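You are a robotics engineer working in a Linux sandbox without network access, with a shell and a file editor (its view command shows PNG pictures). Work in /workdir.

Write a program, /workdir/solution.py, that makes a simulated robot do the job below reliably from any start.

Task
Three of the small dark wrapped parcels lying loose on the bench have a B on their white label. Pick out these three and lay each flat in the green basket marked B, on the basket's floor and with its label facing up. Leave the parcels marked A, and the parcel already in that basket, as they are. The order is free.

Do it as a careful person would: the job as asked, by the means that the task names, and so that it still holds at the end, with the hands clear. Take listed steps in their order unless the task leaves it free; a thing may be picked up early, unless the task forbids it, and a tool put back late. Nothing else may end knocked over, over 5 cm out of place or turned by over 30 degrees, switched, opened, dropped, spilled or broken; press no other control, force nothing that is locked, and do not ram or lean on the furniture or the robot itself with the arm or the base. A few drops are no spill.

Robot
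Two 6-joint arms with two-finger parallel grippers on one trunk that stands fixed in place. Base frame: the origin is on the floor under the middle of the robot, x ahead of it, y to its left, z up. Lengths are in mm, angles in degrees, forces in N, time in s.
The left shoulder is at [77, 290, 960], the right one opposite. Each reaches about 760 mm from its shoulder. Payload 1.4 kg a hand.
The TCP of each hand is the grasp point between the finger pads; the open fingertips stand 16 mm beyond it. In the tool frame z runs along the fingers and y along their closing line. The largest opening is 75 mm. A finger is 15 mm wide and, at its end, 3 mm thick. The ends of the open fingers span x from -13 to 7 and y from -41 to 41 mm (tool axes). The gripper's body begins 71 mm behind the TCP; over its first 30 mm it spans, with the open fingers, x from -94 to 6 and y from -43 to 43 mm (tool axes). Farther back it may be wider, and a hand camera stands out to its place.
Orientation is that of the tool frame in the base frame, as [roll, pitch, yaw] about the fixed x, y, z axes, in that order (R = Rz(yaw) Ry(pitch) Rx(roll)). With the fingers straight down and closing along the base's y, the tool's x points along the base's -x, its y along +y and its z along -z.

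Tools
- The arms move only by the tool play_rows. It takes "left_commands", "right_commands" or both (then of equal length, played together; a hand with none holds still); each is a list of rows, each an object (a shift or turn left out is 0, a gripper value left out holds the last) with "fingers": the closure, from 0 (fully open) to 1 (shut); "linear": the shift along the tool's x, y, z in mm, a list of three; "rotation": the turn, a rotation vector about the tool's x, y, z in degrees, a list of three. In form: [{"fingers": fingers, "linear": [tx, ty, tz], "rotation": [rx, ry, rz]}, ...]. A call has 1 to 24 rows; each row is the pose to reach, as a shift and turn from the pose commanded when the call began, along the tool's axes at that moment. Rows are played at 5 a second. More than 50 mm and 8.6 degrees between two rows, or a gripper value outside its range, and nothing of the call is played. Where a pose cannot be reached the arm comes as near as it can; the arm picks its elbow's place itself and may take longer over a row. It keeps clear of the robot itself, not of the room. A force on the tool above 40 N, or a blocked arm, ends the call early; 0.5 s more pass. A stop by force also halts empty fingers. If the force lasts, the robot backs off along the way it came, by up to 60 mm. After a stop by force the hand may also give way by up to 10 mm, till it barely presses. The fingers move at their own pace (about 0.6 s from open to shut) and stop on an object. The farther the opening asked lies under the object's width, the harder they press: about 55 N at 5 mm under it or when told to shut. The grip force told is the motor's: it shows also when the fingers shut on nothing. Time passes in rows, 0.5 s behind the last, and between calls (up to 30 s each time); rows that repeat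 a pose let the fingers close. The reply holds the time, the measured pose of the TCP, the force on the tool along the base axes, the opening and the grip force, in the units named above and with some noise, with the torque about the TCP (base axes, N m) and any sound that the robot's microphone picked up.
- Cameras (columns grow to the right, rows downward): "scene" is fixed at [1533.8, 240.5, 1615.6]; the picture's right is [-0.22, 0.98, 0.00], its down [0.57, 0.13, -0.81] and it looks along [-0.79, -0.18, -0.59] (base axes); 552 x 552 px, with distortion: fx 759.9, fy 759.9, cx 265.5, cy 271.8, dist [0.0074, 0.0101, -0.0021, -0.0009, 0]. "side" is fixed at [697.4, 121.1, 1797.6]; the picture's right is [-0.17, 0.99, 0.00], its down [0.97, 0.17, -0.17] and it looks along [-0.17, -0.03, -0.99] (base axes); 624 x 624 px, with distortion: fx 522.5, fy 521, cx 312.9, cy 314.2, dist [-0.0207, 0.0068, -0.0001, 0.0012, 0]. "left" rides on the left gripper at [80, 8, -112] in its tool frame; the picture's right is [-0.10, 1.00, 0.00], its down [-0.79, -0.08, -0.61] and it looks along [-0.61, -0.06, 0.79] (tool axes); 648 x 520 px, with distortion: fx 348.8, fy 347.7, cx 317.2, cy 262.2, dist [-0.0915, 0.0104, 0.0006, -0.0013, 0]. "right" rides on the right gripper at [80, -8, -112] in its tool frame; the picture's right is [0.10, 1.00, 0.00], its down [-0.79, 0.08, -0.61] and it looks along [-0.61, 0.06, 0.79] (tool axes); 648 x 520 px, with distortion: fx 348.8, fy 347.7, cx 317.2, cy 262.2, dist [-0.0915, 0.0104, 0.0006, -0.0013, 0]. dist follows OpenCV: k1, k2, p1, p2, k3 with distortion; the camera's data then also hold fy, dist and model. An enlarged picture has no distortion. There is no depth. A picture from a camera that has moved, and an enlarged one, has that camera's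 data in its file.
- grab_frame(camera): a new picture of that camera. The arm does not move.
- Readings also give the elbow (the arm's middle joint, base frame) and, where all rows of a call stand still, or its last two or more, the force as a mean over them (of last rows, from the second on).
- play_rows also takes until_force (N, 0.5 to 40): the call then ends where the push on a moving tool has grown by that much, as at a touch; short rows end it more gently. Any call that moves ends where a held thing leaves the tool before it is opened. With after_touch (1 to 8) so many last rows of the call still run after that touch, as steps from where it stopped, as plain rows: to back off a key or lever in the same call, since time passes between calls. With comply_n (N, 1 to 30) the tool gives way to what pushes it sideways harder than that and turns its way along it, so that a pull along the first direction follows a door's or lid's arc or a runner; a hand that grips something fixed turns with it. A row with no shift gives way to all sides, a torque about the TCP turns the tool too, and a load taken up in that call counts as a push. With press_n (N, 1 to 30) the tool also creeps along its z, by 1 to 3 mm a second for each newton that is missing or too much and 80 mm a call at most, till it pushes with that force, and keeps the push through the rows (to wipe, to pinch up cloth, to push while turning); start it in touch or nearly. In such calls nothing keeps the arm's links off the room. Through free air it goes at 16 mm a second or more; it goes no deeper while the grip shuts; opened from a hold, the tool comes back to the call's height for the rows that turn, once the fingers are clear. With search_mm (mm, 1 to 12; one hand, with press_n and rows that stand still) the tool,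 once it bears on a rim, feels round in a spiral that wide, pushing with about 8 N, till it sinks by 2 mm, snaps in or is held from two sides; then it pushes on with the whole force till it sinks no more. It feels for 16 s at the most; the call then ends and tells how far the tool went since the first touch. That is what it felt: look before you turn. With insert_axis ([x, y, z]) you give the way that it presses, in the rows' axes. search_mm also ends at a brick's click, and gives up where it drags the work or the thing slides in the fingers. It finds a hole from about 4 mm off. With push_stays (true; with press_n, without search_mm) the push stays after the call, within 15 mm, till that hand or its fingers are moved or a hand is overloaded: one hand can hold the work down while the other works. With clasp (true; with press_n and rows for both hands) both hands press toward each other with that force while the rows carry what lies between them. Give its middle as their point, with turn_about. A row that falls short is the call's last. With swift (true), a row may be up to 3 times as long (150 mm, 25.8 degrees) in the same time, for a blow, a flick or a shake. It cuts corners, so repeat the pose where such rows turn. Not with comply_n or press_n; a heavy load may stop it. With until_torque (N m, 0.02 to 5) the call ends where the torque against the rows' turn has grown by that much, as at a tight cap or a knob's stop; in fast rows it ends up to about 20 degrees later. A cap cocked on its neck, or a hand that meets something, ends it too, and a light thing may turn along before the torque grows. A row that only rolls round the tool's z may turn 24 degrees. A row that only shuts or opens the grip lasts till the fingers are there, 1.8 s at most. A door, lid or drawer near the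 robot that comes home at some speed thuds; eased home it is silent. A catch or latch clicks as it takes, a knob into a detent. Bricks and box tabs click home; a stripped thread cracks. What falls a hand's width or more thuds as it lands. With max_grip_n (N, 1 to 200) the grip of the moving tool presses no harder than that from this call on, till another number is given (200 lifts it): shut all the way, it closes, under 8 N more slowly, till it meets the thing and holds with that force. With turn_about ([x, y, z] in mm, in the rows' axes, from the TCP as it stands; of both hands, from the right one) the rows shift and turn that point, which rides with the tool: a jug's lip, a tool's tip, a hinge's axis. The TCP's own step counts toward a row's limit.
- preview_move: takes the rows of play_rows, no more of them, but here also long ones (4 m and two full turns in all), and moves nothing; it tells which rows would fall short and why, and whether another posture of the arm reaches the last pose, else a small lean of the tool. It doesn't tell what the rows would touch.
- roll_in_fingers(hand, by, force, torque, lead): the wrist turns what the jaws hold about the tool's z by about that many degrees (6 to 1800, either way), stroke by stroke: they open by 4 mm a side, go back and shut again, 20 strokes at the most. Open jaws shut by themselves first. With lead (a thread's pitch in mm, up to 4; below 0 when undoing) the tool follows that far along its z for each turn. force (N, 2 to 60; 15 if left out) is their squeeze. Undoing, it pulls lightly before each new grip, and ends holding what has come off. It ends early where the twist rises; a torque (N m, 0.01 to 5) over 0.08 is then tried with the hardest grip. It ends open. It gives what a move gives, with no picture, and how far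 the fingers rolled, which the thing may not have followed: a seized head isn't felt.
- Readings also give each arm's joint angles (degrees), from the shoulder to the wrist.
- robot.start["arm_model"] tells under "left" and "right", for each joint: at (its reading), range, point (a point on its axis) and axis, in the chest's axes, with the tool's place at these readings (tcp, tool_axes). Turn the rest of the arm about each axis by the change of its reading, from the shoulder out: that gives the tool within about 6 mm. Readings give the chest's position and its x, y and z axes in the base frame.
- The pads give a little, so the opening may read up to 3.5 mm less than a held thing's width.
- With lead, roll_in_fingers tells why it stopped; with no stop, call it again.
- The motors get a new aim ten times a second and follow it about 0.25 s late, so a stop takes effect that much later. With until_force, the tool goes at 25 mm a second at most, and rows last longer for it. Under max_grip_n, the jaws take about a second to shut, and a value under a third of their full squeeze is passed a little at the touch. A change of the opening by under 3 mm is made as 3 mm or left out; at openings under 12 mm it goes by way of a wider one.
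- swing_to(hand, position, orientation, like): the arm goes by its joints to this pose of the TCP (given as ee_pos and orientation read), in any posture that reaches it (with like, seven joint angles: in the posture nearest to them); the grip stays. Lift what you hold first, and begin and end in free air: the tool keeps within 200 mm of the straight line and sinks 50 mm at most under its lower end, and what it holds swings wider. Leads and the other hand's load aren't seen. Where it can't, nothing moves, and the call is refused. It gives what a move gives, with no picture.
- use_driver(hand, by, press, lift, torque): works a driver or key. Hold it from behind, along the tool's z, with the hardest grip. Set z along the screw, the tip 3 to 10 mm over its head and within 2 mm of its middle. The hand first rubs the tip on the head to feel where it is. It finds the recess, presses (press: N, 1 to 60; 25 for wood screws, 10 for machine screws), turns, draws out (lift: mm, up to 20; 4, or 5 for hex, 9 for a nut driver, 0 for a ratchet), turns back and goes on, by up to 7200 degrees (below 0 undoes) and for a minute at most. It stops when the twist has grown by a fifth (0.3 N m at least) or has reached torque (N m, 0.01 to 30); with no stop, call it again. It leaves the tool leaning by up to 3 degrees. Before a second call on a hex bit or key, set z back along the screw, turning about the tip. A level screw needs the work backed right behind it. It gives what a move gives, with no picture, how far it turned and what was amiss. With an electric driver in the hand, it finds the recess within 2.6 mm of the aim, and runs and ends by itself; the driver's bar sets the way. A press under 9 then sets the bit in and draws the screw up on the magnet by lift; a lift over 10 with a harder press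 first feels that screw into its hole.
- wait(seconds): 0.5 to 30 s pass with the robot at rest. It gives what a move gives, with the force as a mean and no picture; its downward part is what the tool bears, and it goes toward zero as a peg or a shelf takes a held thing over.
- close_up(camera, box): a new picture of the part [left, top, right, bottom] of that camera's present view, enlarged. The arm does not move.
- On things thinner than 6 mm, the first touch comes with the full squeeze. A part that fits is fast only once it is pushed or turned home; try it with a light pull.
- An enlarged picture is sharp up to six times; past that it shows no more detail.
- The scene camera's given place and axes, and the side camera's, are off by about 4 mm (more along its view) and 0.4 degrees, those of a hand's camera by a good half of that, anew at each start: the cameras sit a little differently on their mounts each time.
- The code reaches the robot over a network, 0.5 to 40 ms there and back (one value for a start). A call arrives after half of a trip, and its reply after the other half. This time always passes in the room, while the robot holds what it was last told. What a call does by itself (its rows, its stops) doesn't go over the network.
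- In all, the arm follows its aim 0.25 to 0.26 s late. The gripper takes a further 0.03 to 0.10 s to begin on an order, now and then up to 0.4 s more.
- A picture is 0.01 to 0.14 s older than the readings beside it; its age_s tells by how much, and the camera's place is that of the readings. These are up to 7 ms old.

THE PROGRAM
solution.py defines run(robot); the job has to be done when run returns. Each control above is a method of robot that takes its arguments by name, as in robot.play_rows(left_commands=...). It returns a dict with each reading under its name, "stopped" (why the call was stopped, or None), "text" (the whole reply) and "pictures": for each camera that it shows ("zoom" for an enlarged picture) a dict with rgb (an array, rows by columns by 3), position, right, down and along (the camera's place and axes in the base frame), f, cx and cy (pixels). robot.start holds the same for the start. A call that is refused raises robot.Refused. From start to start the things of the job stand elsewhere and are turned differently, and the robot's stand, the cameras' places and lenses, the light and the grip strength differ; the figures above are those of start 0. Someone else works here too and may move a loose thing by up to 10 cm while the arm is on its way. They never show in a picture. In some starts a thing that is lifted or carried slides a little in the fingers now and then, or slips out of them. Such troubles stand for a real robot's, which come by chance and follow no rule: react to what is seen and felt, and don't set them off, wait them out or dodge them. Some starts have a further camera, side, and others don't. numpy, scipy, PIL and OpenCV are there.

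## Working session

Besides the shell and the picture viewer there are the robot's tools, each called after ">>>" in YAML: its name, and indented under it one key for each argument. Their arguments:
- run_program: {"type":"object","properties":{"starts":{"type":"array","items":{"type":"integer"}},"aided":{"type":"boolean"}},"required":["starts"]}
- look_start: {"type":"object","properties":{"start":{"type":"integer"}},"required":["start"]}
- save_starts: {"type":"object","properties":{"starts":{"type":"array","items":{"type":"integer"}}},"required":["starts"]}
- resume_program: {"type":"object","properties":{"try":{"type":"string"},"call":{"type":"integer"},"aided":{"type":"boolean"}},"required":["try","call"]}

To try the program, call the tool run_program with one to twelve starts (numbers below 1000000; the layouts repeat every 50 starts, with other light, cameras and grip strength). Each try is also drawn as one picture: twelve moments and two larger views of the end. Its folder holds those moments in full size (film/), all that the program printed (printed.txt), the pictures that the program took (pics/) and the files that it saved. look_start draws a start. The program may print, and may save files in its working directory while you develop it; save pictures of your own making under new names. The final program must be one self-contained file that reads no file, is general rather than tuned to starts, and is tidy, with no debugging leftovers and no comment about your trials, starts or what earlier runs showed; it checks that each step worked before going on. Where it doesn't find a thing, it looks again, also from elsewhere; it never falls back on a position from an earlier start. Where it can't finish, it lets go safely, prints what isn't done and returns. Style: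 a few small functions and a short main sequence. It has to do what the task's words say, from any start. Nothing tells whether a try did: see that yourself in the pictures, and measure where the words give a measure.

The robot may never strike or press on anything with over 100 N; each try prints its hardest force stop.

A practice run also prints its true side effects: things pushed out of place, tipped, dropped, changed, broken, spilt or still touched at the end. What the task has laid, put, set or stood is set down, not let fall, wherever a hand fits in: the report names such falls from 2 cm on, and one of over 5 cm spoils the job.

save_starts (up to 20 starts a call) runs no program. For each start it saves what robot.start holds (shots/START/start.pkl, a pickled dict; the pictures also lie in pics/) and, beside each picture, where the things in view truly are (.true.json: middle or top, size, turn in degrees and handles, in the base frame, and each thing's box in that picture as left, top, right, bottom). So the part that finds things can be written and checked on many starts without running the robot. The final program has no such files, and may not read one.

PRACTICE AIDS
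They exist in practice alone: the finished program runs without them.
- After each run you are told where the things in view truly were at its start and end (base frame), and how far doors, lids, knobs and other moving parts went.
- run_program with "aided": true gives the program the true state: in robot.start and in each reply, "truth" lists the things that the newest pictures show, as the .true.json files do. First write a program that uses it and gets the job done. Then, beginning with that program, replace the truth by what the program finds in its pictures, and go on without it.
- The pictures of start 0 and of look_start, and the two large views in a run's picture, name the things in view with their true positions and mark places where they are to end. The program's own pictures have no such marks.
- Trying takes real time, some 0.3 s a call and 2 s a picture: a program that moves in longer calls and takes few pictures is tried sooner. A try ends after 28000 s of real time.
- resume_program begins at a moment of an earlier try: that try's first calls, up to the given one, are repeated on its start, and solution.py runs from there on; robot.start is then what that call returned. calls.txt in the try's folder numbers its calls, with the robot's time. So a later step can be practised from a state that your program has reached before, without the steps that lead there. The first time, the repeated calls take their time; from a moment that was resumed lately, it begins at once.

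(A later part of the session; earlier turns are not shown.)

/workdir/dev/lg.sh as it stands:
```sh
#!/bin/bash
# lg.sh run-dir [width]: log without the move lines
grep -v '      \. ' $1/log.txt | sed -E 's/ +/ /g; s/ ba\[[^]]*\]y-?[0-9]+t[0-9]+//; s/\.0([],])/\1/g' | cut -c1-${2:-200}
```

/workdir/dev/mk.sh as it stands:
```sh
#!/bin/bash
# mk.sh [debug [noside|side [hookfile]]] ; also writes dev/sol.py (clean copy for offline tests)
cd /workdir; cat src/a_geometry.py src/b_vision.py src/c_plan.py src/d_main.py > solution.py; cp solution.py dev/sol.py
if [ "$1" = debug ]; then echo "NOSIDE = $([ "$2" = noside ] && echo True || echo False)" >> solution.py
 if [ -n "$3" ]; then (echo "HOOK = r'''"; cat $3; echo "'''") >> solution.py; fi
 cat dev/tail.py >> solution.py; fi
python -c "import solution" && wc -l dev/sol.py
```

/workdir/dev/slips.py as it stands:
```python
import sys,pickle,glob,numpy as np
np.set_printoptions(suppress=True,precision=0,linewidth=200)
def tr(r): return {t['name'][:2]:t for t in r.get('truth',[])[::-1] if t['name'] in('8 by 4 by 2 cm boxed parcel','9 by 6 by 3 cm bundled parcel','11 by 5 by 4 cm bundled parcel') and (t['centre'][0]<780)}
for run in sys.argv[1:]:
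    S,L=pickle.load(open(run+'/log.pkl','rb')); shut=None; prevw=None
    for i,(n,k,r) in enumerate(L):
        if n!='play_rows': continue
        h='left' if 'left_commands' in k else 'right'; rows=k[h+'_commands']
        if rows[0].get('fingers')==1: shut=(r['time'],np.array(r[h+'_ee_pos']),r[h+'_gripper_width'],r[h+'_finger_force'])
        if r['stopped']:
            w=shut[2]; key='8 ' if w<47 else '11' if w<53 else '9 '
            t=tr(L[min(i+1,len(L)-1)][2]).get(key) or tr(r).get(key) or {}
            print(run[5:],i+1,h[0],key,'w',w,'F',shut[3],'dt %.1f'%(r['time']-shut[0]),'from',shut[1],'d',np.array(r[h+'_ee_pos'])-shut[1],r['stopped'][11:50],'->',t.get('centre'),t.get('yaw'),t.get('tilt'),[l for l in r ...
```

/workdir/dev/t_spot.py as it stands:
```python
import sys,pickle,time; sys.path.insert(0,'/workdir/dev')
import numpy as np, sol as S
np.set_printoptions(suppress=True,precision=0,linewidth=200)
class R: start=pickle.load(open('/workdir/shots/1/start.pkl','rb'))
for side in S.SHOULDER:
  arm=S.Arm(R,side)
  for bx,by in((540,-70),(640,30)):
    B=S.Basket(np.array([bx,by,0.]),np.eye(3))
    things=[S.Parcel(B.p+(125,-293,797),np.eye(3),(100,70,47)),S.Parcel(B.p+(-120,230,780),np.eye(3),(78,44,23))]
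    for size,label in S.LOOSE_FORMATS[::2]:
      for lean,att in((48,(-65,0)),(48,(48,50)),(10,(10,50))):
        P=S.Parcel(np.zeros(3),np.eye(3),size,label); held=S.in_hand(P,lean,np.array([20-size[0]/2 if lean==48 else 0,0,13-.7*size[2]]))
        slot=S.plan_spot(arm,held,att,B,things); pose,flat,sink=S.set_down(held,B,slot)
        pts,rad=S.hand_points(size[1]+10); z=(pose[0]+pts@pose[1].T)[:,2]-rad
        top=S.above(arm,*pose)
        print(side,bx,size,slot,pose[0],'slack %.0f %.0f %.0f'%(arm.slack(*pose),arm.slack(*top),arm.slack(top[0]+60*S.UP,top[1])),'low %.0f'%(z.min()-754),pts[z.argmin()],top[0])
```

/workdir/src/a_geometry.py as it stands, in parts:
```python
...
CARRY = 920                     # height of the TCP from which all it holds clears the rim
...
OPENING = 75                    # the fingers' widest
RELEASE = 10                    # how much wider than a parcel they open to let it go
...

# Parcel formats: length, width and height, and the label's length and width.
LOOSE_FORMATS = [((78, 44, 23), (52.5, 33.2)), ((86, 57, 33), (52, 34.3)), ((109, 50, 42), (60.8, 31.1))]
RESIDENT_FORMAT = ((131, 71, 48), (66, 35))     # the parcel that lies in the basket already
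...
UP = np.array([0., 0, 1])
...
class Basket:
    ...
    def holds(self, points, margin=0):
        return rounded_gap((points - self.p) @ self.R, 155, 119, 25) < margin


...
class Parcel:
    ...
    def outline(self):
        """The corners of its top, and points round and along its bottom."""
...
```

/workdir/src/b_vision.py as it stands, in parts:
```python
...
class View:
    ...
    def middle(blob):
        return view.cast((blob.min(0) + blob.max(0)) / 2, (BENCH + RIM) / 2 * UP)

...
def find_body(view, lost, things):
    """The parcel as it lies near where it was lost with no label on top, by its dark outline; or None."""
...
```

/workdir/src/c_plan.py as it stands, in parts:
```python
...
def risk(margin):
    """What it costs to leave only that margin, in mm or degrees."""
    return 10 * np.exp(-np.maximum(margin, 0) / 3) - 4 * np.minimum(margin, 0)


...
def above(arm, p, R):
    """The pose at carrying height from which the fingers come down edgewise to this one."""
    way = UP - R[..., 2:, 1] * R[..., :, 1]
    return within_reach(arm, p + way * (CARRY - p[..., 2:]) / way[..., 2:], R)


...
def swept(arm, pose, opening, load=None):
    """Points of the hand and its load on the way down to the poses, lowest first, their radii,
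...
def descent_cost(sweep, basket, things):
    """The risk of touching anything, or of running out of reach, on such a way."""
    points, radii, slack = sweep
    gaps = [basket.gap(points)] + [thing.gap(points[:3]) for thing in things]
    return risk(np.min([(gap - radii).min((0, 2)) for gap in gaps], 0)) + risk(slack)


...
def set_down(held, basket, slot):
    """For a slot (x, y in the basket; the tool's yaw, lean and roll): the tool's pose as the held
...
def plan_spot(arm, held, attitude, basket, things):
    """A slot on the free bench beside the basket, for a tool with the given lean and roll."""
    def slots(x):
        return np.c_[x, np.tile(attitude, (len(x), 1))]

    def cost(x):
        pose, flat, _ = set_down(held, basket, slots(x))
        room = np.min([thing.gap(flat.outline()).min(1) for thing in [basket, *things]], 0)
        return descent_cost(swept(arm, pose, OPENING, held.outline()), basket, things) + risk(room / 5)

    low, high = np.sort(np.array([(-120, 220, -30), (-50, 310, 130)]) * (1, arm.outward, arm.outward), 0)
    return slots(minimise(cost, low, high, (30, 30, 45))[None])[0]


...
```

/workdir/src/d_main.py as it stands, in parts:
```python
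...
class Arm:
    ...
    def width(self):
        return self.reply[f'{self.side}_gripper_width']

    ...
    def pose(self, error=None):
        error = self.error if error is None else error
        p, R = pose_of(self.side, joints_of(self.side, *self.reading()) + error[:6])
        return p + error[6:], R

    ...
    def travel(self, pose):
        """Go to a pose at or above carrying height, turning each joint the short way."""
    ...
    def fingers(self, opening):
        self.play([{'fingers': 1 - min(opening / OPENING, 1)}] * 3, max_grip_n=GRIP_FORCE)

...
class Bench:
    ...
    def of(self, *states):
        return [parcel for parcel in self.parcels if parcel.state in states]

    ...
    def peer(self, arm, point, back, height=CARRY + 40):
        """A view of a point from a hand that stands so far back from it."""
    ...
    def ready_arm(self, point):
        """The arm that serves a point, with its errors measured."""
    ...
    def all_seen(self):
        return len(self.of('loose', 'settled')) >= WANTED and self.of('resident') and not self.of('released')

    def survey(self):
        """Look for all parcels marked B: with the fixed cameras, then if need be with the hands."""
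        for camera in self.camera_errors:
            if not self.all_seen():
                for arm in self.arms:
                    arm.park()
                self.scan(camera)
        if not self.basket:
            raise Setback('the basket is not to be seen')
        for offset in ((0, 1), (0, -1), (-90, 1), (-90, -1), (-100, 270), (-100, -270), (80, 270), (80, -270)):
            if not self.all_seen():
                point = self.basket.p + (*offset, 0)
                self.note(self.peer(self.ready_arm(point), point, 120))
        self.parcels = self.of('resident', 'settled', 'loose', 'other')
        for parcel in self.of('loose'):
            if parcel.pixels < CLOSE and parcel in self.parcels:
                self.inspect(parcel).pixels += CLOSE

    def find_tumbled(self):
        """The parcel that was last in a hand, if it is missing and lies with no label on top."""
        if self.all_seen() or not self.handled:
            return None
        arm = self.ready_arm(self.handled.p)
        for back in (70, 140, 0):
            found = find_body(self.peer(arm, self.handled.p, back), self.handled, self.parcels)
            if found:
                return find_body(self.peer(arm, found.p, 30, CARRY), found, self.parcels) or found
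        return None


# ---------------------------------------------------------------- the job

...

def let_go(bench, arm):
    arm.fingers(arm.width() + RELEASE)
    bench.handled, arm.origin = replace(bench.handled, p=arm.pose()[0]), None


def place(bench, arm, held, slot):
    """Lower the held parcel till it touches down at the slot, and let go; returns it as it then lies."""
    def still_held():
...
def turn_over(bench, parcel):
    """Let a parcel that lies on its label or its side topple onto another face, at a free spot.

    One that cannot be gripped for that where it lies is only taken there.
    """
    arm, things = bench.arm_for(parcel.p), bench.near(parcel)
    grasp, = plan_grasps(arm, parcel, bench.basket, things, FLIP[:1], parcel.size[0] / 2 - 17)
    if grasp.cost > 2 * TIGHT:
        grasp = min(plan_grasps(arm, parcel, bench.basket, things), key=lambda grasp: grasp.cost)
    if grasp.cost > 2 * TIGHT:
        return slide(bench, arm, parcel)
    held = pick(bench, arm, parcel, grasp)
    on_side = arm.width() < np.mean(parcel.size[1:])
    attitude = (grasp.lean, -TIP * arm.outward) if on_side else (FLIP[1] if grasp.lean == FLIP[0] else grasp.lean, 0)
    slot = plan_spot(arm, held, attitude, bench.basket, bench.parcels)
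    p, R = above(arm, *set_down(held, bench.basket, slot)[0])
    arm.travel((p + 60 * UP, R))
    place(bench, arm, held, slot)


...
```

```bash
cd /workdir && python dev/slips.py runs/013*; dev/lg.sh runs/013_start16 200 | grep -v -E ' look | note |locate|check_hold|survey' | cut -c1-170; dev/lg.sh runs/013_start16 400 | grep survey | sed -E 's/<resident[^>]*>//; s/others.*\|/|/' | cut -c1-260
```

```text
013_start16 30 l 8  w 43.0 F 49.4 dt 10.8 from [457. 231. 770.] d [ 12.  -4. 146.] row 2 (left hand): the held thing left  -> [508.0, 290.0, 772.0] 142.0 90 ['heard: thud']
013_start16 171 l 8  w 42.1 F 50.1 dt 10.2 from [455. 283. 765.] d [ -7. -45. 214.] row 24 (left hand): the held thing left -> [660.0, 204.0, 762.0] -12.0 180 ['heard: thud']
013_start16 226 l 9  w 58.0 F 49.9 dt 3.8 from [621. 327. 773.] d [-9. -1. 28.] row 7 (left hand): the held thing left  -> [620.0, 288.0, 767.0] 90.0 0 []
 26 35 pick 8 [467, 263, 762]y68t0 9 [616, 287, 767]y89t0 11[544, -302, 771]y136t0 [14s]
 26 35 plan_spot [-120. 273.9 98.1 -65. 0. ] 
 30 46 !! place the parcel slipped out 8 [507, 288, 772]y142t85 9 [621, 288, 767]y93t0 11[544, -302, 771]y136t0
 30 46 !! turn_over the parcel slipped out 8 [507, 288, 772]y142t85 9 [621, 288, 767]y93t0 11[544, -302, 771]y136t0
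 67 114 find_body <tumbled 78 [495.1 291.6 773. ] y-41 t0> 
 69 116 find_body <tumbled 78 [494.6 295.3 773. ] y-46 t0> 
 77 128 pick 8 [513, 293, 772]y133t91 9 [621, 288, 767]y93t0 11[544, -302, 771]y136t0 [10s]
 77 128 plan_spot [-120. 257. -9.9 48. -50. ] 
 89 146 place [434.1 191.9 778.1] <released 78 [460. 187.5 777. ] y-10 t0> 8 [481, 186, 769]y176t140 9 [621, 288, 767]y93t0 11[544, -302, 771]y136t0 [17s]
 89 146 turn_over 8 [481, 186, 769]y176t140 9 [621, 288, 767]y93t0 11[544, -302, 771]y136t0 [40s]
 127 216 find_body <tumbled 78 [466.7 204.7 773. ] y-5 t0> 
 129 218 find_body <tumbled 78 [467.5 206.9 773. ] y-6 t0> 
 137 229 pick 8 [482, 204, 762]y173t180 9 [621, 288, 767]y93t0 11[544, -302, 771]y136t0 [9s]
 137 229 plan_spot [-120. 290.3 100.9 -65. 0. ] 
 148 248 place [454.8 249. 815.2] <released 78 [459.9 220.7 777. ] y-79 t0> 8 [466, 252, 762]y104t0 9 [621, 288, 767]y93t0 11[544, -302, 771]y136t0 [13s]
 148 248 turn_over 8 [466, 252, 762]y104t0 9 [621, 288, 767]y93t0 11[544, -302, 771]y136t0 [37s]
 168 271 pick 8 [465, 251, 762]y104t0 9 [621, 288, 767]y93t0 11[544, -302, 771]y136t0 [11s]
 168 271 plan_spot [-120. 290.4 101. -65. 0. ] 
 171 282 !! turn_over the parcel slipped out 8 [660, 205, 762]y-12t179 9 [622, 290, 767]y93t0 11[544, -302, 771]y136t0
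 208 350 find_body NONE 
 210 352 find_body NONE 
 212 354 find_body NONE 
 225 370 pick 8 [660, 204, 762]y-12t180 9 [626, 289, 767]y90t0 11[544, -302, 771]y136t0 [12s]
 225 370 plan_spot [-120. 309.7 104.7 -65. 0. ] 
 226 374 !! turn_over the parcel slipped out 8 [660, 204, 762]y-12t180 9 [620, 288, 767]y90t0 11[544, -302, 771]y136t0
 265 445 find_body NONE 
 267 447 find_body NONE 
 269 449 find_body NONE 
 281 464 pick 8 [660, 204, 762]y-12t180 9 [626, 285, 768]y93t3 11[544, -302, 771]y136t0 [13s]
 281 464 plan_spot [-120. 303.4 103.1 -65. 0. ] 
 295 486 place [454.3 262.3 814.2] <released 86 [459.9 233.9 787. ] y-77 t0> 8 [660, 204, 762]y-12t180 9 [468, 249, 790]y118t119 11[544, -302, 771]y136t0 [16s]
 295 486 turn_over 8 [660, 204, 762]y-12t180 9 [468, 249, 790]y118t119 11[544, -302, 771]y136t0 [47s]
 16 21 survey B[580.1 -69.5]  <loose 109 [ 533.8 -303. 791.7] y136 t0 m0.6> <loose 78 [449. 265.6 775.2] y76 t0 m2.3> <loose 86 [601.8 288.3 785.9] y88 t0 m1.4> | 8 [464, 260, 762]y78t0 9 [616, 287, 767]y89t0 11[544, -302, 771]y136t0 [29s]
 64 108 survey B[580.1 -69.5]  <loose 109 [ 532.2 -302.2 791.8] y136 t0 m0.4> <loose 86 [608.1 290.7 786. ] y93 t0 m1.9> | 8 [508, 290, 772]y142t90 9 [621, 288, 767]y93t0 11[544, -302, 771]y136t0 11[738, -425, 779]y-143t18 11[782, -464, 763]y-133t0 8 [842, -28
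 124 210 survey B[580.1 -69.5]  <loose 109 [ 532.5 -302.4 791.4] y136 t0 m0.7> <loose 86 [607.4 290.8 787.2] y93 t0 m2.2> | [65s]
 157 258 survey B[580.1 -69.5]  <loose 109 [ 532.9 -302.6 788.6] y136 t0 m1.1> <loose 86 [616.5 291.3 784.7] y93 t0 m2.5> <loose 78 [451. 255. 772.4] y102 t0 m2.3> | 8 [466, 252, 762]y104t0 9 [621, 288, 767]y93t0 11[544, -302, 771]y136t0 [13s]
 205 344 survey B[580.1 -69.5]  <loose 109 [ 532.2 -302.5 791.2] y136 t0 m0.5> <loose 86 [607.8 292.5 786.5] y93 t0 m1.9> | 8 [660, 204, 762]y-12t180 9 [622, 290, 767]y93t0 11[544, -302, 771]y136t0 11[738, -425, 779]y-143t18 11[782, -464, 763]y-133t0 8 [842, -
 262 439 survey B[580.1 -69.5]  <loose 109 [ 531.8 -302.3 791.8] y136 t0 m0.5> <loose 86 [605.8 291.3 786.8] y90 t0 m2.2> | 8 [660, 204, 762]y-12t180 9 [620, 288, 767]y90t0 11[544, -302, 771]y136t0 11[738, -425, 779]y-143t18 11[782, -464, 763]y-133t0 8 [842, -
```

```bash
cd /workdir && python - <<'EOF'
def sub(path, old, new, n=1):
    s = open(path).read(); assert s.count(old) >= 1, (path, old); open(path, 'w').write(s.replace(old, new, n))
A, B, C, D = ('src/a_geometry.py', 'src/b_vision.py', 'src/c_plan.py', 'src/d_main.py')
sub(D,'''        for offset in ((0, 1), (0, -1), (-90, 1), (-90, -1), (-100, 270), (-100, -270), (80, 270), (80, -270)):
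            if not self.all_seen():
                point = self.basket.p + (*offset, 0)
''','''        for point in self.basket.p + SIGHTS:
            if not self.all_seen():
''')
s=open(D).read()
a,b=s.index("        arm = self.ready_arm(self.handled.p)"),s.index("# ---------------------------------------------------------------- the job")
s=s[:a]+'''        for point in [*self.handled.p + np.outer((0, -70, 70), (1, 0, 0)), *self.basket.p + SIGHTS]:
            arm = self.ready_arm(point)
            if found := find_body(self.peer(arm, point, 70), replace(self.handled, p=point), self.parcels):
                return find_body(self.peer(arm, found.p, 30, CARRY), found, self.parcels) or found
        return None


'''+s[b:]
open(D,'w').write(s)
sub(A,"\n# Parcel formats:","""# Where the hands look for parcels, from the basket's middle.
SIGHTS = np.array([(x, side * y, 0) for x, y in ((0, 1), (-90, 1), (-100, 270), (80, 270)) for side in (1, -1)])

# Parcel formats:""")
sub(D,'''    p, R = above(arm, *set_down(held, bench.basket, slot)[0])
    arm.travel((p + 60 * UP, R))
''','''    if bench.basket.holds(parcel.p, 80):
        p, R = above(arm, *set_down(held, bench.basket, slot)[0])
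        arm.travel((p + 60 * UP, R))
''')
sub(D,'''def let_go(bench, arm):
    arm.fingers(arm.width() + RELEASE)
    bench.handled, arm.origin = replace(bench.handled, p=arm.pose()[0]), None
''','''def let_go(bench, arm):
    """Open the fingers. What lies in the basket may have been disturbed, and is to be seen anew."""
    arm.fingers(arm.width() + RELEASE)
    bench.handled, arm.origin = replace(bench.handled, p=arm.pose()[0]), None
    for parcel in bench.of('settled'):
        parcel.state = 'released'
''')
sub(C,'''        return descent_cost(swept(arm, pose, OPENING, held.outline()), basket, things) + risk(room / 5)
''','''        return (descent_cost(swept(arm, pose, OPENING, held.outline()), basket, things) + risk(room / 5)
                + (x[:, 0] / 100) ** 2)
''')
sub(C,"(-50, 310, 130)","(0, 310, 130)")
EOF
dev/mk.sh debug; OMP_NUM_THREADS=1 python dev/t_spot.py | awk 'NR%2'
```

```text
1148 dev/sol.py
left 540 (78, 44, 23) [  0. 310. 111. -65.   0.] [530. 266. 815.] slack 15 15 15 low -0 [-93.  54. -54.] [530. 266. 920.]
left 540 (78, 44, 23) [-14. 310. -22.  10.  50.] [513. 226. 785.] slack 30 17 4 low -2 [  5. -30.  16.] [454.  77. 920.]
left 540 (109, 50, 42) [-120.  310.  -14.   48.   50.] [374. 232. 788.] slack 5 16 16 low -0 [  5. -33.  16.] [337.  79. 920.]
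left 640 (78, 44, 23) [ -3. 310. 118. -65.   0.] [624. 365. 815.] slack 14 14 7 low -0 [-93.  54. -54.] [624. 365. 920.]
left 640 (78, 44, 23) [-52. 310.  -6.  10.  50.] [580. 323. 785.] slack 14 9 -16 low -2 [  5. -30.  16.] [563. 163. 920.]
left 640 (109, 50, 42) [-98. 310. -30.  48.  50.] [496. 345. 788.] slack 15 10 14 low -0 [  5. -33.  16.] [417. 209. 920.]
right 540 (78, 44, 23) [ -18. -249. -114.  -65.    0.] [ 510. -344.  815.] slack 15 15 5 low -0 [-93.  54. -54.] [ 510. -344.  920.]
right 540 (78, 44, 23) [ -28. -310.  -68.   10.   50.] [ 493. -381.  785.] slack 29 22 17 low -2 [  5. -30.  16.] [ 344. -441.  920.]
right 540 (109, 50, 42) [ -40. -238.   -7.   48.   50.] [ 456. -322.  788.] slack 20 20 20 low -0 [  5. -33.  16.] [ 438. -478.  920.]
right 640 (78, 44, 23) [ -22. -252. -106.  -65.    0.] [ 611. -249.  815.] slack 15 15 4 low -0 [-93.  54. -54.] [ 611. -249.  920.]
right 640 (78, 44, 23) [ -26. -310.  -70.   10.   50.] [ 594. -280.  785.] slack 40 20 18 low -2 [  5. -30.  16.] [ 444. -335.  920.]
right 640 (109, 50, 42) [ -38. -232.  -10.   48.   50.] [ 557. -213.  788.] slack 37 37 37 low -0 [  5. -33.  16.] [ 531. -368.  920.]
```

>>> run_program:
  starts: [13,14,15,16,17,18,19,20,21,22,23,24]
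  aided: true

```text
start 13: the program ran to its end; ended at 545 s after 310 calls; force stops 0; side effects: parcel tipped; parcel tipped; parcel was pushed out of place; parcel was dropped, not set down; 8 by 4 by 2 cm boxed parcel was let fall 72 cm into its place; picture: runs/014_start13/film.png
truly, at the start (base frame, mm): 8 by 4 by 2 cm boxed parcel middle [384.0, 121.0, 762.0], turned -36.0 degrees; basket middle [540.0, -70.0, 800.0], turned -90.0 degrees; 9 by 6 by 3 cm bundled parcel middle [574.0, 173.0, 767.0], turned 25.0 degrees; 11 by 5 by 4 cm bundled parcel middle [395.0, -303.0, 771.0], turned 41.0 degrees; 13 by 7 by 5 cm bundled parcel middle [625.0, -34.0, 778.0], turned -90.0 degrees
truly, at the end (base frame, mm): 8 by 4 by 2 cm boxed parcel middle [157.0, 97.0, 57.0], turned -71.0 degrees; basket middle [540.0, -70.0, 800.0], turned -90.0 degrees; 9 by 6 by 3 cm bundled parcel middle [466.0, -32.0, 770.0], turned -11.0 degrees; 11 by 5 by 4 cm bundled parcel middle [543.0, -107.0, 775.0], turned 88.0 degrees; unsealed soft mailer middle [470.0, 518.0, 765.0], turned -90.0 degrees; 10 by 3 by 7 cm boxed parcel middle [566.0, -334.0, 763.0], turned 168.0 degrees
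truly, parts that move: parcel counter add key slides from 0 (shut) to 2 (open) mm: -0 at the start, -0 to -0 on the way, -0 at the end; parcel counter clear key slides from 0 (shut) to 2 (open) mm: -0 at the start, -0 to -0 on the way, -0 at the end; parcel scale tare button slides from 0 (shut) to 2 (open) mm: -0 at the start, -0 to -0 on the way, -0 at the end; label printer lid turns from 0 (shut) to 105 (open) degrees: -0 at the start, -0 to -0 on the way, -0 at the end; label printer power key slides from 0 (shut) to 2 (open) mm: -0 at the start, -0 to -0 on the way, -0 at the end; label printer print key slides from 0 (shut) to 2 (open) mm: -0 at the start, -0 to -0 on the way, -0 at the end
Trying again: the parcel slipped out.
Trying again: the parcel slipped out.
Trying again: the fingers did not get down beside the parcel.
Not done: 1 of the parcels marked B not seen flat and label up in the basket.

start 14: the program ran to its end; ended at 158 s after 98 calls; force stops 0; side effects: none; picture: runs/014_start14/film.png
truly, at the start (base frame, mm): 8 by 4 by 2 cm boxed parcel middle [401.0, 199.0, 762.0], turned 98.0 degrees; basket middle [590.0, -20.0, 800.0], turned -90.0 degrees; 9 by 6 by 3 cm bundled parcel middle [572.0, 332.0, 767.0], turned 69.0 degrees; 11 by 5 by 4 cm bundled parcel middle [573.0, -338.0, 771.0], turned -102.0 degrees; unsealed soft mailer middle [520.0, 568.0, 765.0], turned -90.0 degrees; 13 by 7 by 5 cm bundled parcel middle [675.0, 16.0, 778.0], turned -90.0 degrees
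truly, at the end (base frame, mm): 8 by 4 by 2 cm boxed parcel middle [506.0, -77.0, 765.0], turned 171.0 degrees; basket middle [590.0, -20.0, 800.0], turned -90.0 degrees; 9 by 6 by 3 cm bundled parcel middle [517.0, 16.0, 770.0], turned -10.0 degrees; 11 by 5 by 4 cm bundled parcel middle [592.0, -50.0, 775.0], turned 84.0 degrees; unsealed soft mailer middle [520.0, 568.0, 765.0], turned -90.0 degrees
truly, parts that move: parcel counter add key slides from 0 (shut) to 2 (open) mm: -0 at the start, -0 to -0 on the way, -0 at the end; parcel counter clear key slides from 0 (shut) to 2 (open) mm: -0 at the start, -0 to -0 on the way, -0 at the end; label printer print key slides from 0 (shut) to 2 (open) mm: -0 at the start, -0 to -0 on the way, -0 at the end; label printer power key slides from 0 (shut) to 2 (open) mm: -0 at the start, -0 to -0 on the way, -0 at the end; label printer lid turns from 0 (shut) to 105 (open) degrees: -0 at the start, -0 to -0 on the way, -0 at the end
All parcels marked B lie flat and label up in the basket.

start 15: the program ran to its end; ended at 173 s after 111 calls; force stops 0; side effects: none; picture: runs/014_start15/film.png
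truly, at the start (base frame, mm): 8 by 4 by 2 cm boxed parcel middle [430.0, 263.0, 762.0], turned -116.0 degrees; basket middle [590.0, 30.0, 800.0], turned -90.0 degrees; 9 by 6 by 3 cm bundled parcel middle [515.0, 241.0, 767.0], turned 80.0 degrees; 11 by 5 by 4 cm bundled parcel middle [491.0, -254.0, 771.0], turned 127.0 degrees
truly, at the end (base frame, mm): 8 by 4 by 2 cm boxed parcel middle [511.0, 48.0, 765.0], turned 179.0 degrees; basket middle [590.0, 30.0, 800.0], turned -90.0 degrees; 9 by 6 by 3 cm bundled parcel middle [583.0, 66.0, 770.0], turned 82.0 degrees; 11 by 5 by 4 cm bundled parcel middle [518.0, -27.0, 775.0], turned -176.0 degrees; unsealed soft mailer middle [520.0, 618.0, 765.0], turned -90.0 degrees
truly, parts that move: parcel counter add key slides from 0 (shut) to 2 (open) mm: -0 at the start, -0 to -0 on the way, -0 at the end; parcel counter clear key slides from 0 (shut) to 2 (open) mm: -0 at the start, -0 to -0 on the way, -0 at the end; label printer print key slides from 0 (shut) to 2 (open) mm: -0 at the start, -0 to -0 on the way, -0 at the end
Trying again: the parcel is not under the hand.
Trying again: a parcel is not where it was.
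All parcels marked B lie flat and label up in the basket.

start 16: the program ran to its end; ended at 224 s after 137 calls; force stops 0; side effects: none; picture: runs/014_start16/film.png
truly, at the start (base frame, mm): 8 by 4 by 2 cm boxed parcel middle [464.0, 260.0, 762.0], turned 78.0 degrees; basket middle [590.0, -70.0, 800.0], turned -90.0 degrees; 9 by 6 by 3 cm bundled parcel middle [616.0, 287.0, 767.0], turned 89.0 degrees; 11 by 5 by 4 cm bundled parcel middle [544.0, -302.0, 771.0], turned 136.0 degrees; unsealed soft mailer middle [520.0, 518.0, 765.0], turned -90.0 degrees; 13 by 7 by 5 cm bundled parcel middle [675.0, -34.0, 778.0], turned -90.0 degrees
truly, at the end (base frame, mm): 8 by 4 by 2 cm boxed parcel middle [498.0, -129.0, 765.0], turned -11.0 degrees; basket middle [590.0, -70.0, 800.0], turned -90.0 degrees; 9 by 6 by 3 cm bundled parcel middle [514.0, -32.0, 770.0], turned 170.0 degrees; 11 by 5 by 4 cm bundled parcel middle [593.0, -93.0, 775.0], turned -96.0 degrees; unsealed soft mailer middle [520.0, 520.0, 765.0], turned -95.0 degrees
truly, parts that move: parcel counter add key slides from 0 (shut) to 2 (open) mm: -0 at the start, -0 to -0 on the way, -0 at the end; parcel counter clear key slides from 0 (shut) to 2 (open) mm: -0 at the start, -0 to -0 on the way, -0 at the end; label printer print key slides from 0 (shut) to 2 (open) mm: -0 at the start, -0 to -0 on the way, -0 at the end; label printer power key slides from 0 (shut) to 2 (open) mm: -0 at the start, -0 to -0 on the way, -0 at the end; label printer lid turns from 0 (shut) to 105 (open) degrees: -0 at the start, -0 to -0 on the way, -0 at the end; parcel scale tare button slides from 0 (shut) to 2 (open) mm: -0 at the start, -0 to -0 on the way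, -0 at the end; top pedestal drawer slides from 0 (shut) to 455 (open) mm: 0 at the start, 0 to 0 on the way, 0 at the end; bag sealer arm turns from -22 (shut) to 0 (open) degrees: -22 at the start, -22 to -22 on the way, -22 at the end
Trying again: the parcel slipped out.
All parcels marked B lie flat and label up in the basket.

start 17: the program ran to its end; ended at 174 s after 111 calls; force stops 0; side effects: none; picture: runs/014_start17/film.png
truly, at the start (base frame, mm): 8 by 4 by 2 cm boxed parcel middle [421.0, 226.0, 762.0], turned -37.0 degrees; basket middle [590.0, 30.0, 800.0], turned -90.0 degrees; 9 by 6 by 3 cm bundled parcel middle [545.0, 219.0, 767.0], turned 160.0 degrees; 11 by 5 by 4 cm bundled parcel middle [530.0, -331.0, 771.0], turned -62.0 degrees; 13 by 7 by 5 cm bundled parcel middle [675.0, 66.0, 778.0], turned -90.0 degrees
truly, at the end (base frame, mm): 8 by 4 by 2 cm boxed parcel middle [506.0, -9.0, 765.0], turned -8.0 degrees; basket middle [590.0, 30.0, 800.0], turned -90.0 degrees; 9 by 6 by 3 cm bundled parcel middle [513.0, 86.0, 770.0], turned -173.0 degrees; 11 by 5 by 4 cm bundled parcel middle [578.0, 2.0, 775.0], turned 82.0 degrees; unsealed soft mailer middle [520.0, 618.0, 765.0], turned -90.0 degrees
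truly, parts that move: parcel counter add key slides from 0 (shut) to 2 (open) mm: -0 at the start, -0 to -0 on the way, -0 at the end; parcel counter clear key slides from 0 (shut) to 2 (open) mm: -0 at the start, -0 to -0 on the way, -0 at the end
Trying again: the parcel is not under the hand.
Trying again: a parcel is not where it was.
All parcels marked B lie flat and label up in the basket.

start 18: the program ran to its end; ended at 202 s after 126 calls; force stops 0; side effects: none; picture: runs/014_start18/film.png
truly, at the start (base frame, mm): 8 by 4 by 2 cm boxed parcel middle [568.0, 221.0, 762.0], turned 157.0 degrees; basket middle [640.0, -20.0, 800.0], turned -90.0 degrees; 9 by 6 by 3 cm bundled parcel middle [716.0, 271.0, 767.0], turned 136.0 degrees; 11 by 5 by 4 cm bundled parcel middle [498.0, -317.0, 771.0], turned 65.0 degrees; unsealed soft mailer middle [570.0, 568.0, 765.0], turned -90.0 degrees
truly, at the end (base frame, mm): 8 by 4 by 2 cm boxed parcel middle [571.0, -66.0, 765.0], turned 179.0 degrees; basket middle [640.0, -20.0, 800.0], turned -90.0 degrees; 9 by 6 by 3 cm bundled parcel middle [565.0, 6.0, 770.0], turned 169.0 degrees; 11 by 5 by 4 cm bundled parcel middle [636.0, -58.0, 775.0], turned 89.0 degrees; unsealed soft mailer middle [570.0, 568.0, 765.0], turned -90.0 degrees
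truly, parts that move: parcel counter add key slides from 0 (shut) to 2 (open) mm: -0 at the start, -0 to -0 on the way, -0 at the end; parcel counter clear key slides from 0 (shut) to 2 (open) mm: -0 at the start, -0 to -0 on the way, -0 at the end; label printer print key slides from 0 (shut) to 2 (open) mm: -0 at the start, -0 to -0 on the way, -0 at the end; label printer power key slides from 0 (shut) to 2 (open) mm: -0 at the start, -0 to -0 on the way, -0 at the end; label printer lid turns from 0 (shut) to 105 (open) degrees: -0 at the start, -0 to -0 on the way, -0 at the end; parcel scale tare button slides from 0 (shut) to 2 (open) mm: -0 at the start, -0 to -0 on the way, -0 at the end
Trying again: the parcel is not under the hand.
Trying again: a parcel is not where it was.
All parcels marked B lie flat and label up in the basket.

start 19: the program ran to its end; ended at 211 s after 132 calls; force stops 0; side effects: none; picture: runs/014_start19/film.png
truly, at the start (base frame, mm): 8 by 4 by 2 cm boxed parcel middle [455.0, 233.0, 762.0], turned -114.0 degrees; basket middle [540.0, -70.0, 800.0], turned -90.0 degrees; 9 by 6 by 3 cm bundled parcel middle [645.0, 111.0, 767.0], turned -1.0 degrees; 11 by 5 by 4 cm bundled parcel middle [511.0, -375.0, 771.0], turned -71.0 degrees; unsealed soft mailer middle [470.0, 518.0, 765.0], turned -90.0 degrees; 13 by 7 by 5 cm bundled parcel middle [625.0, -34.0, 778.0], turned -90.0 degrees
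truly, at the end (base frame, mm): 8 by 4 by 2 cm boxed parcel middle [540.0, -17.0, 765.0], turned -112.0 degrees; basket middle [540.0, -70.0, 800.0], turned -90.0 degrees; 9 by 6 by 3 cm bundled parcel middle [461.0, -27.0, 770.0], turned -12.0 degrees; 11 by 5 by 4 cm bundled parcel middle [485.0, -117.0, 775.0], turned 18.0 degrees; unsealed soft mailer middle [470.0, 518.0, 765.0], turned -90.0 degrees; 13 by 6 by 4 cm bundled parcel middle [626.0, -491.0, 772.0], turned -62.0 degrees
truly, parts that move: parcel counter add key slides from 0 (shut) to 2 (open) mm: -0 at the start, -0 to -0 on the way, -0 at the end; parcel counter clear key slides from 0 (shut) to 2 (open) mm: -0 at the start, -0 to -0 on the way, -0 at the end; label printer print key slides from 0 (shut) to 2 (open) mm: -0 at the start, -0 to -0 on the way, -0 at the end; parcel scale tare button slides from 0 (shut) to 2 (open) mm: -0 at the start, -0 to -0 on the way, -0 at the end; label printer power key slides from 0 (shut) to 2 (open) mm: -0 at the start, -0 to -0 on the way, -0 at the end
Trying again: the parcel slipped out.
All parcels marked B lie flat and label up in the basket.

start 20: the program ran to its end; ended at 199 s after 138 calls; force stops 0; side effects: none; picture: runs/014_start20/film.png
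truly, at the start (base frame, mm): 8 by 4 by 2 cm boxed parcel middle [366.0, 312.0, 762.0], turned -155.0 degrees; basket middle [540.0, -20.0, 800.0], turned -90.0 degrees; 9 by 6 by 3 cm bundled parcel middle [587.0, 333.0, 767.0], turned 83.0 degrees; 11 by 5 by 4 cm bundled parcel middle [421.0, -238.0, 771.0], turned -85.0 degrees; unsealed soft mailer middle [470.0, 568.0, 765.0], turned -90.0 degrees; 13 by 7 by 5 cm bundled parcel middle [625.0, 16.0, 778.0], turned -90.0 degrees
truly, at the end (base frame, mm): 8 by 4 by 2 cm boxed parcel middle [465.0, -80.0, 765.0], turned 164.0 degrees; basket middle [540.0, -20.0, 800.0], turned -90.0 degrees; 9 by 6 by 3 cm bundled parcel middle [472.0, 13.0, 770.0], turned -11.0 degrees; 11 by 5 by 4 cm bundled parcel middle [537.0, -57.0, 775.0], turned -100.0 degrees; unsealed soft mailer middle [470.0, 568.0, 765.0], turned -90.0 degrees; 13 by 6 by 4 cm bundled parcel middle [626.0, -441.0, 772.0], turned -62.0 degrees
truly, parts that move: parcel counter add key slides from 0 (shut) to 2 (open) mm: -0 at the start, -0 to -0 on the way, -0 at the end; parcel counter clear key slides from 0 (shut) to 2 (open) mm: -0 at the start, -0 to -0 on the way, -0 at the end; label printer print key slides from 0 (shut) to 2 (open) mm: -0 at the start, -0 to -0 on the way, -0 at the end; label printer power key slides from 0 (shut) to 2 (open) mm: -0 at the start, -0 to -0 on the way, -0 at the end; label printer lid turns from 0 (shut) to 105 (open) degrees: -0 at the start, -0 to -0 on the way, -0 at the end; parcel scale tare button slides from 0 (shut) to 2 (open) mm: -0 at the start, -0 to -0 on the way, -0 at the end; top pedestal drawer slides from 0 (shut) to 455 (open) mm: 0 at the start, 0 to 0 on the way, 0 at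 the end
Trying again: the parcel is not under the hand.
Trying again: a parcel is not where it was.
Trying again: the parcel slipped out.
All parcels marked B lie flat and label up in the basket.

start 21: the program ran to its end; ended at 150 s after 101 calls; force stops 0; side effects: none; picture: runs/014_start21/film.png
truly, at the start (base frame, mm): 8 by 4 by 2 cm boxed parcel middle [463.0, 206.0, 762.0], turned 96.0 degrees; basket middle [540.0, -20.0, 800.0], turned -90.0 degrees; 9 by 6 by 3 cm bundled parcel middle [586.0, 283.0, 767.0], turned 158.0 degrees; 11 by 5 by 4 cm bundled parcel middle [371.0, -278.0, 771.0], turned 125.0 degrees; unsealed soft mailer middle [470.0, 568.0, 765.0], turned -90.0 degrees; 13 by 7 by 5 cm bundled parcel middle [625.0, 16.0, 778.0], turned -90.0 degrees
truly, at the end (base frame, mm): 8 by 4 by 2 cm boxed parcel middle [459.0, -66.0, 765.0], turned 91.0 degrees; basket middle [540.0, -20.0, 800.0], turned -90.0 degrees; 9 by 6 by 3 cm bundled parcel middle [460.0, 18.0, 770.0], turned 179.0 degrees; 11 by 5 by 4 cm bundled parcel middle [540.0, -43.0, 775.0], turned -93.0 degrees; unsealed soft mailer middle [470.0, 568.0, 765.0], turned -90.0 degrees; 13 by 6 by 4 cm bundled parcel middle [626.0, -441.0, 772.0], turned -62.0 degrees
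truly, parts that move: parcel counter add key slides from 0 (shut) to 2 (open) mm: -0 at the start, -0 to -0 on the way, -0 at the end; parcel counter clear key slides from 0 (shut) to 2 (open) mm: -0 at the start, -0 to -0 on the way, -0 at the end; label printer lid turns from 0 (shut) to 105 (open) degrees: -0 at the start, -0 to -0 on the way, -0 at the end; label printer print key slides from 0 (shut) to 2 (open) mm: -0 at the start, -0 to -0 on the way, -0 at the end; label printer power key slides from 0 (shut) to 2 (open) mm: -0 at the start, -0 to -0 on the way, -0 at the end; parcel scale tare button slides from 0 (shut) to 2 (open) mm: -0 at the start, -0 to -0 on the way, -0 at the end
All parcels marked B lie flat and label up in the basket.

start 22: the program ran to its end; ended at 31 s after 20 calls; force stops 0; side effects: none; picture: runs/014_start22/film.png
truly, at the start (base frame, mm): 8 by 4 by 2 cm boxed parcel middle [364.0, 210.0, 762.0], turned 141.0 degrees; basket middle [540.0, -20.0, 800.0], turned -90.0 degrees; 9 by 6 by 3 cm bundled parcel middle [623.0, 286.0, 767.0], turned -158.0 degrees; 11 by 5 by 4 cm bundled parcel middle [513.0, -213.0, 771.0], turned -161.0 degrees; 13 by 7 by 5 cm bundled parcel middle [625.0, 16.0, 778.0], turned -90.0 degrees
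truly, at the end (base frame, mm): 8 by 4 by 2 cm boxed parcel middle [364.0, 210.0, 762.0], turned 141.0 degrees; basket middle [540.0, -20.0, 800.0], turned -90.0 degrees; 9 by 6 by 3 cm bundled parcel middle [623.0, 286.0, 767.0], turned -158.0 degrees; 11 by 5 by 4 cm bundled parcel middle [513.0, -213.0, 771.0], turned -161.0 degrees; 10 by 3 by 7 cm boxed parcel middle [666.0, -313.0, 783.0], turned -160.0 degrees; 13 by 6 by 4 cm bundled parcel middle [626.0, -441.0, 772.0], turned -62.0 degrees; 11 by 7 by 5 cm bundled parcel middle [688.0, -375.0, 779.0], turned -143.0 degrees; unsealed soft mailer middle [470.0, 568.0, 765.0], turned -90.0 degrees; 13 by 7 by 5 cm bundled parcel middle [625.0, 16.0, 778.0], turned -90.0 degrees; 11 by 7 by 3 cm soft parcel middle [732.0, -414.0, 763.0], turned -133.0 degrees; 8 by 6 by 2 cm boxed parcel middle [792.0, -234.0, 761.0], turned -56.0 degrees
truly, parts that move: parcel counter add key slides from 0 (shut) to 2 (open) mm: -0 at the start, -0 to -0 on the way, -0 at the end; parcel counter clear key slides from 0 (shut) to 2 (open) mm: -0 at the start, -0 to -0 on the way, -0 at the end; label printer print key slides from 0 (shut) to 2 (open) mm: -0 at the start, -0 to -0 on the way, -0 at the end; label printer lid turns from 0 (shut) to 105 (open) degrees: -0 at the start, -0 to -0 on the way, -0 at the end
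ile "solution.py", line 1110, in handle_next
    grasp, slot, _ = plan_layout([(arm, parcel, grasps), *later], bench.basket, bench.of('resident', 'settled'))
                     ~~~~~~~~~~~^^^^^^^^^^^^^^^^^^^^^^^^^^^^^^^^^^^^^^^^^^^^^^^^^^^^^^^^^^^^^^^^^^^^^^^^^^^^^^^^
  File "solution.py", line 1182, in w
    try: r = f(*a, **k)
             ~^^^^^^^^^
  File "solution.py", line 655, in plan_layout
    total = sum(cost[i] for cost, i in zip(costs, index))
numpy._core._exceptions._ArrayMemoryError: Unable to allocate 4.88 GiB for an array with shape (160, 160, 160, 160) and data type float64

start 23: the program ran to its end; ended at 176 s after 117 calls; force stops 0; side effects: none; picture: runs/014_start23/film.png
truly, at the start (base frame, mm): 8 by 4 by 2 cm boxed parcel middle [489.0, 286.0, 762.0], turned -121.0 degrees; basket middle [640.0, -70.0, 800.0], turned -90.0 degrees; 9 by 6 by 3 cm bundled parcel middle [624.0, 255.0, 767.0], turned -156.0 degrees; 11 by 5 by 4 cm bundled parcel middle [594.0, -319.0, 771.0], turned 102.0 degrees
truly, at the end (base frame, mm): 8 by 4 by 2 cm boxed parcel middle [550.0, -25.0, 765.0], turned 177.0 degrees; basket middle [640.0, -70.0, 800.0], turned -90.0 degrees; 9 by 6 by 3 cm bundled parcel middle [561.0, -116.0, 770.0], turned 177.0 degrees; 11 by 5 by 4 cm bundled parcel middle [630.0, -101.0, 775.0], turned 92.0 degrees; unsealed soft mailer middle [570.0, 518.0, 765.0], turned -90.0 degrees
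truly, parts that move: parcel counter add key slides from 0 (shut) to 2 (open) mm: -0 at the start, -0 to -0 on the way, -0 at the end; parcel counter clear key slides from 0 (shut) to 2 (open) mm: -0 at the start, -0 to -0 on the way, -0 at the end; label printer print key slides from 0 (shut) to 2 (open) mm: -0 at the start, -0 to -0 on the way, -0 at the end; label printer power key slides from 0 (shut) to 2 (open) mm: -0 at the start, -0 to -0 on the way, -0 at the end; label printer lid turns from 0 (shut) to 105 (open) degrees: -0 at the start, -0 to -0 on the way, -0 at the end; top pedestal drawer slides from 0 (shut) to 455 (open) mm: 0 at the start, 0 to 0 on the way, 0 at the end
Trying again: the parcel is not under the hand.
Trying again: a parcel is not where it was.
All parcels marked B lie flat and label up in the basket.

start 24: the program ran to its end; ended at 191 s after 130 calls; force stops 0; side effects: none; picture: runs/014_start24/film.png
truly, at the start (base frame, mm): 8 by 4 by 2 cm boxed parcel middle [399.0, 167.0, 762.0], turned -28.0 degrees; basket middle [590.0, -20.0, 800.0], turned -90.0 degrees; 9 by 6 by 3 cm bundled parcel middle [544.0, 265.0, 767.0], turned -65.0 degrees; 11 by 5 by 4 cm bundled parcel middle [448.0, -331.0, 771.0], turned -9.0 degrees; unsealed soft mailer middle [520.0, 568.0, 765.0], turned -90.0 degrees
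truly, at the end (base frame, mm): 8 by 4 by 2 cm boxed parcel middle [592.0, -60.0, 765.0], turned -71.0 degrees; basket middle [590.0, -20.0, 800.0], turned -90.0 degrees; 9 by 6 by 3 cm bundled parcel middle [517.0, -54.0, 770.0], turned -2.0 degrees; 11 by 5 by 4 cm bundled parcel middle [517.0, 40.0, 775.0], turned -5.0 degrees; unsealed soft mailer middle [520.0, 568.0, 765.0], turned -90.0 degrees
truly, parts that move: parcel counter add key slides from 0 (shut) to 2 (open) mm: -0 at the start, -0 to -0 on the way, -0 at the end; parcel counter clear key slides from 0 (shut) to 2 (open) mm: -0 at the start, -0 to -0 on the way, -0 at the end; label printer print key slides from 0 (shut) to 2 (open) mm: -0 at the start, -0 to -0 on the way, -0 at the end; label printer power key slides from 0 (shut) to 2 (open) mm: -0 at the start, -0 to -0 on the way, -0 at the end
Trying again: the parcel slipped out.
Trying again: a parcel is not where it was.
All parcels marked B lie flat and label up in the basket.
```

```bash
cd /workdir && python dev/slips.py runs/014* | cut -c1-190; dev/lg.sh runs/014_start22 330 | grep -v ' look ' | head -16; dev/lg.sh runs/014_start13 200 | grep -v -E ' look | note |locate|survey' | cut -c1-150
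```

```text
014_start13 56 l 9  w 56.4 F 17.7 dt 3.6 from [564. 171. 773.] d [ -2.   0. 111.] row 5 (left hand): the held thing left  -> [549.0, 175.0, 767.0] 54.0 0 []
014_start13 103 l 8  w 43.4 F 17.2 dt 3.9 from [380. 136. 767.] d [ -2.   0. 127.] row 6 (left hand): the held thing left  -> [157.0, 97.0, 57.0] -71.0 180 ['heard: thud']
014_start16 57 l 9  w 56.6 F 17.7 dt 5.1 from [617. 296. 776.] d [-24.   2. 136.] row 6 (left hand): the held thing left  -> [620.0, 444.0, 767.0] -95.0 0 []
014_start19 30 r 11 w 49.9 F 21.1 dt 2.6 from [ 508. -363.  777.] d [-0. -1. 33.] row 1 (right hand): the held thing left -> [503.0, -371.0, 771.0] -82.0 0 []
014_start20 74 l 9  w 56.5 F 19.5 dt 2.8 from [579. 401. 775.] d [-3. -1. 28.] row 6 (left hand): the held thing left  -> [577.0, 404.0, 767.0] 85.0 0 []
014_start24 56 l 8  w 43.3 F 19.0 dt 2.9 from [389. 170. 772.] d [-5.  2. 31.] row 6 (left hand): the held thing left  -> [394.0, 178.0, 762.0] -37.0 0 []
 4 6 note <loose 78 [ 497.8 -225.3 772.1] y-166 t10 m2.2> 
 5 6 note <loose 78 [ 497.5 -225.4 772. ] y-166 t11 m2.4> 
 6 6 note <loose 86 [624.8 288.2 781.6] y-158 t0 m0.6> <loose 78 [356.4 212.4 768.7] y140 t0 m2.5> 
 10 12 note <loose 109 [ 517.5 -210.7 790. ] y19 t0 m0.4> 
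 15 22 note <loose 86 [624. 289.9 784.1] y23 t0 m1.1> 
 17 24 note <loose 78 [359.5 211.7 772.5] y141 t0 m2.0> 
 17 24 survey B[542.2 -17.5] <resident 131 [620.9 11.6 799.3] y89 t0> <loose 78 [ 497.5 -225.4 772. ] y-166 t11 m2.4> <loose 109 [ 517.5 -210.7 790. ] y19 t0 m0.4> <loose 86 [624. 289.9 784.1] y23 t0 m1.1> <loose 78 [359.5 211.7 772.5] y141 t0 m2.0> others [(778, -239), (641, -448)] | 8 [364, 210, 762]y141t0 9 [623, 286, 767]y-1
 20 30 note <loose 109 [ 517.3 -210.6 790.1] y20 t0 m0.6> 
 20 30 Traceback (most recent call last):
 File "solution.py", line 1214, in run
 try: _run(rec)
 ~~~~^^^^^
 File "solution.py", line 1136, in run
 if not step(bench):
 ~~~~^^^^^^^
 File "solution.py", line 1126, in step
 20 27 plan_layout cost 3.4 grasp 0.4 [ 399. -304.2 777.9] [41.2 15. 5. ] open 75.0 slot [ -3.1 -35.9 88.5 15.1 -8.1] [4s]
 28 42 pick 8 [384, 121, 762]y-36t0 9 [574, 173, 767]y25t0 11[394, -302, 771]y41t0 11[688, -425, 779]y-143t18 11[732, -464, 763]y-133t0 8 [792, -284, 
 32 48 check_hold was [-12.9 0. -14.5] -166 now [-14.4 0. -10.5] -168 
 38 57 place [ 547.9 -111.8 778.2] <released 109 [ 548.7 -101.3 796. ] y89 t0> 8 [384, 121, 762]y-36t0 9 [574, 173, 767]y25t0 11[544, -107, 775]y88t0 
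 38 57 handle_next [55s]
 45 69 plan_layout cost 2.3 grasp 0.8 [576.5 176.9 777.2] [25.6 25. 0. ] open 75.0 slot [-83.5 -42.4 5. 24.7 -6.5] [4s]
 54 84 pick 8 [384, 121, 762]y-36t0 9 [574, 175, 767]y25t0 11[543, -107, 775]y88t0 [16s]
 56 88 !! place the parcel slipped out 8 [384, 121, 762]y-36t0 9 [549, 175, 767]y54t0 11[543, -107, 775]y88t0
 56 88 !! handle_next the parcel slipped out 8 [384, 121, 762]y-36t0 9 [549, 175, 767]y54t0 11[543, -107, 775]y88t0
 68 102 plan_layout cost 2.9 grasp 0.9 [555.4 176.6 777.9] [54.1 15. 0. ] open 75.0 slot [-77.2 41.4 -10.8 17.8 3.1] 
 76 116 pick 8 [384, 121, 762]y-36t0 9 [549, 176, 767]y54t0 11[543, -107, 775]y88t0 [14s]
 80 122 check_hold was [-8.5 -0. -5.8] -166 now [-8.9 0. -6.1] -164 
 87 132 place [468.4 -25.6 776.7] <released 86 [474.7 -24. 787. ] y-11 t0> 8 [384, 121, 762]y-36t0 9 [466, -32, 770]y-11t0 11[543, -107, 775]y88t0 8 [
 87 132 handle_next [46s]
 94 144 plan_layout cost 1.3 grasp 1.1 [382.2 138. 773.7] [-43.1 25. 0. ] open 70.0 slot [-80.2 -48.4 -8.4 24.9 -4.6] 
 101 156 pick 8 [388, 125, 762]y-42t0 9 [466, -32, 770]y-11t0 11[543, -107, 775]y88t0 [13s]
 103 159 !! place the parcel slipped out 8 [157, 97, 57]y-71t180 9 [466, -32, 770]y-11t0 11[543, -107, 775]y88t0
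 103 159 !! handle_next the parcel slipped out 8 [157, 97, 57]y-71t180 9 [466, -32, 770]y-11t0 11[543, -107, 775]y88t0
 142 227 find_body NONE 
 144 229 find_body NONE 
 146 231 find_body NONE 
 148 234 find_body NONE 
 151 244 find_body NONE 
 154 254 find_body NONE 
 157 263 find_body NONE 
 160 270 find_body NONE 
 163 276 find_body NONE 
 166 282 find_body NONE 
 169 289 find_body <tumbled 78 [ 663.2 -357.3 773. ] y22 t0> 
 171 291 find_body NONE 
 182 308 pick 8 [157, 97, 57]y-71t180 9 [466, -32, 770]y-11t0 11[543, -107, 775]y88t0 11[688, -425, 779]y-143t18 11[732, -464, 763]y-133t0 8 [792, -28
 182 308 plan_spot [ -0.5 -272.7 -19.9 48. 50. ] 
 186 315 check_hold was [-23.1 0. 17.9] -132 now [-23.1 0. 17.9] -132 UNSEEN 
 192 326 place [ 528.9 -330.4 781.9] <released 78 [ 551.1 -338.1 777. ] y-20 t0> 8 [157, 97, 57]y-71t180 9 [466, -32, 770]y-11t0 11[543, -107, 775]y88
 192 326 turn_over 8 [157, 97, 57]y-71t180 9 [466, -32, 770]y-11t0 11[543, -107, 775]y88t0 11[688, -425, 779]y-143t18 11[732, -464, 763]y-133t0 8 [792
 229 391 find_body NONE 
 231 393 find_body NONE 
 233 395 find_body <tumbled 78 [ 601. -434. 773.] y33 t0> 
 235 398 find_body <tumbled 78 [ 607. -434.7 773. ] y45 t0> 
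 245 410 !! pick the fingers did not get down beside the parcel 8 [157, 97, 57]y-71t180 9 [466, -32, 770]y-11t0 11[543, -107, 775]y88t0 11[695, -423, 
 245 410 !! turn_over the fingers did not get down beside the parcel 8 [157, 97, 57]y-71t180 9 [466, -32, 770]y-11t0 11[543, -107, 775]y88t0 11[695, -
 281 472 find_body NONE 
 283 474 find_body NONE 
 285 477 find_body NONE 
 288 486 find_body NONE 
 291 496 find_body NONE 
 294 505 find_body NONE 
 297 514 find_body NONE 
 300 521 find_body NONE 
 303 527 find_body NONE 
 306 533 find_body NONE 
 309 541 find_body NONE 
```

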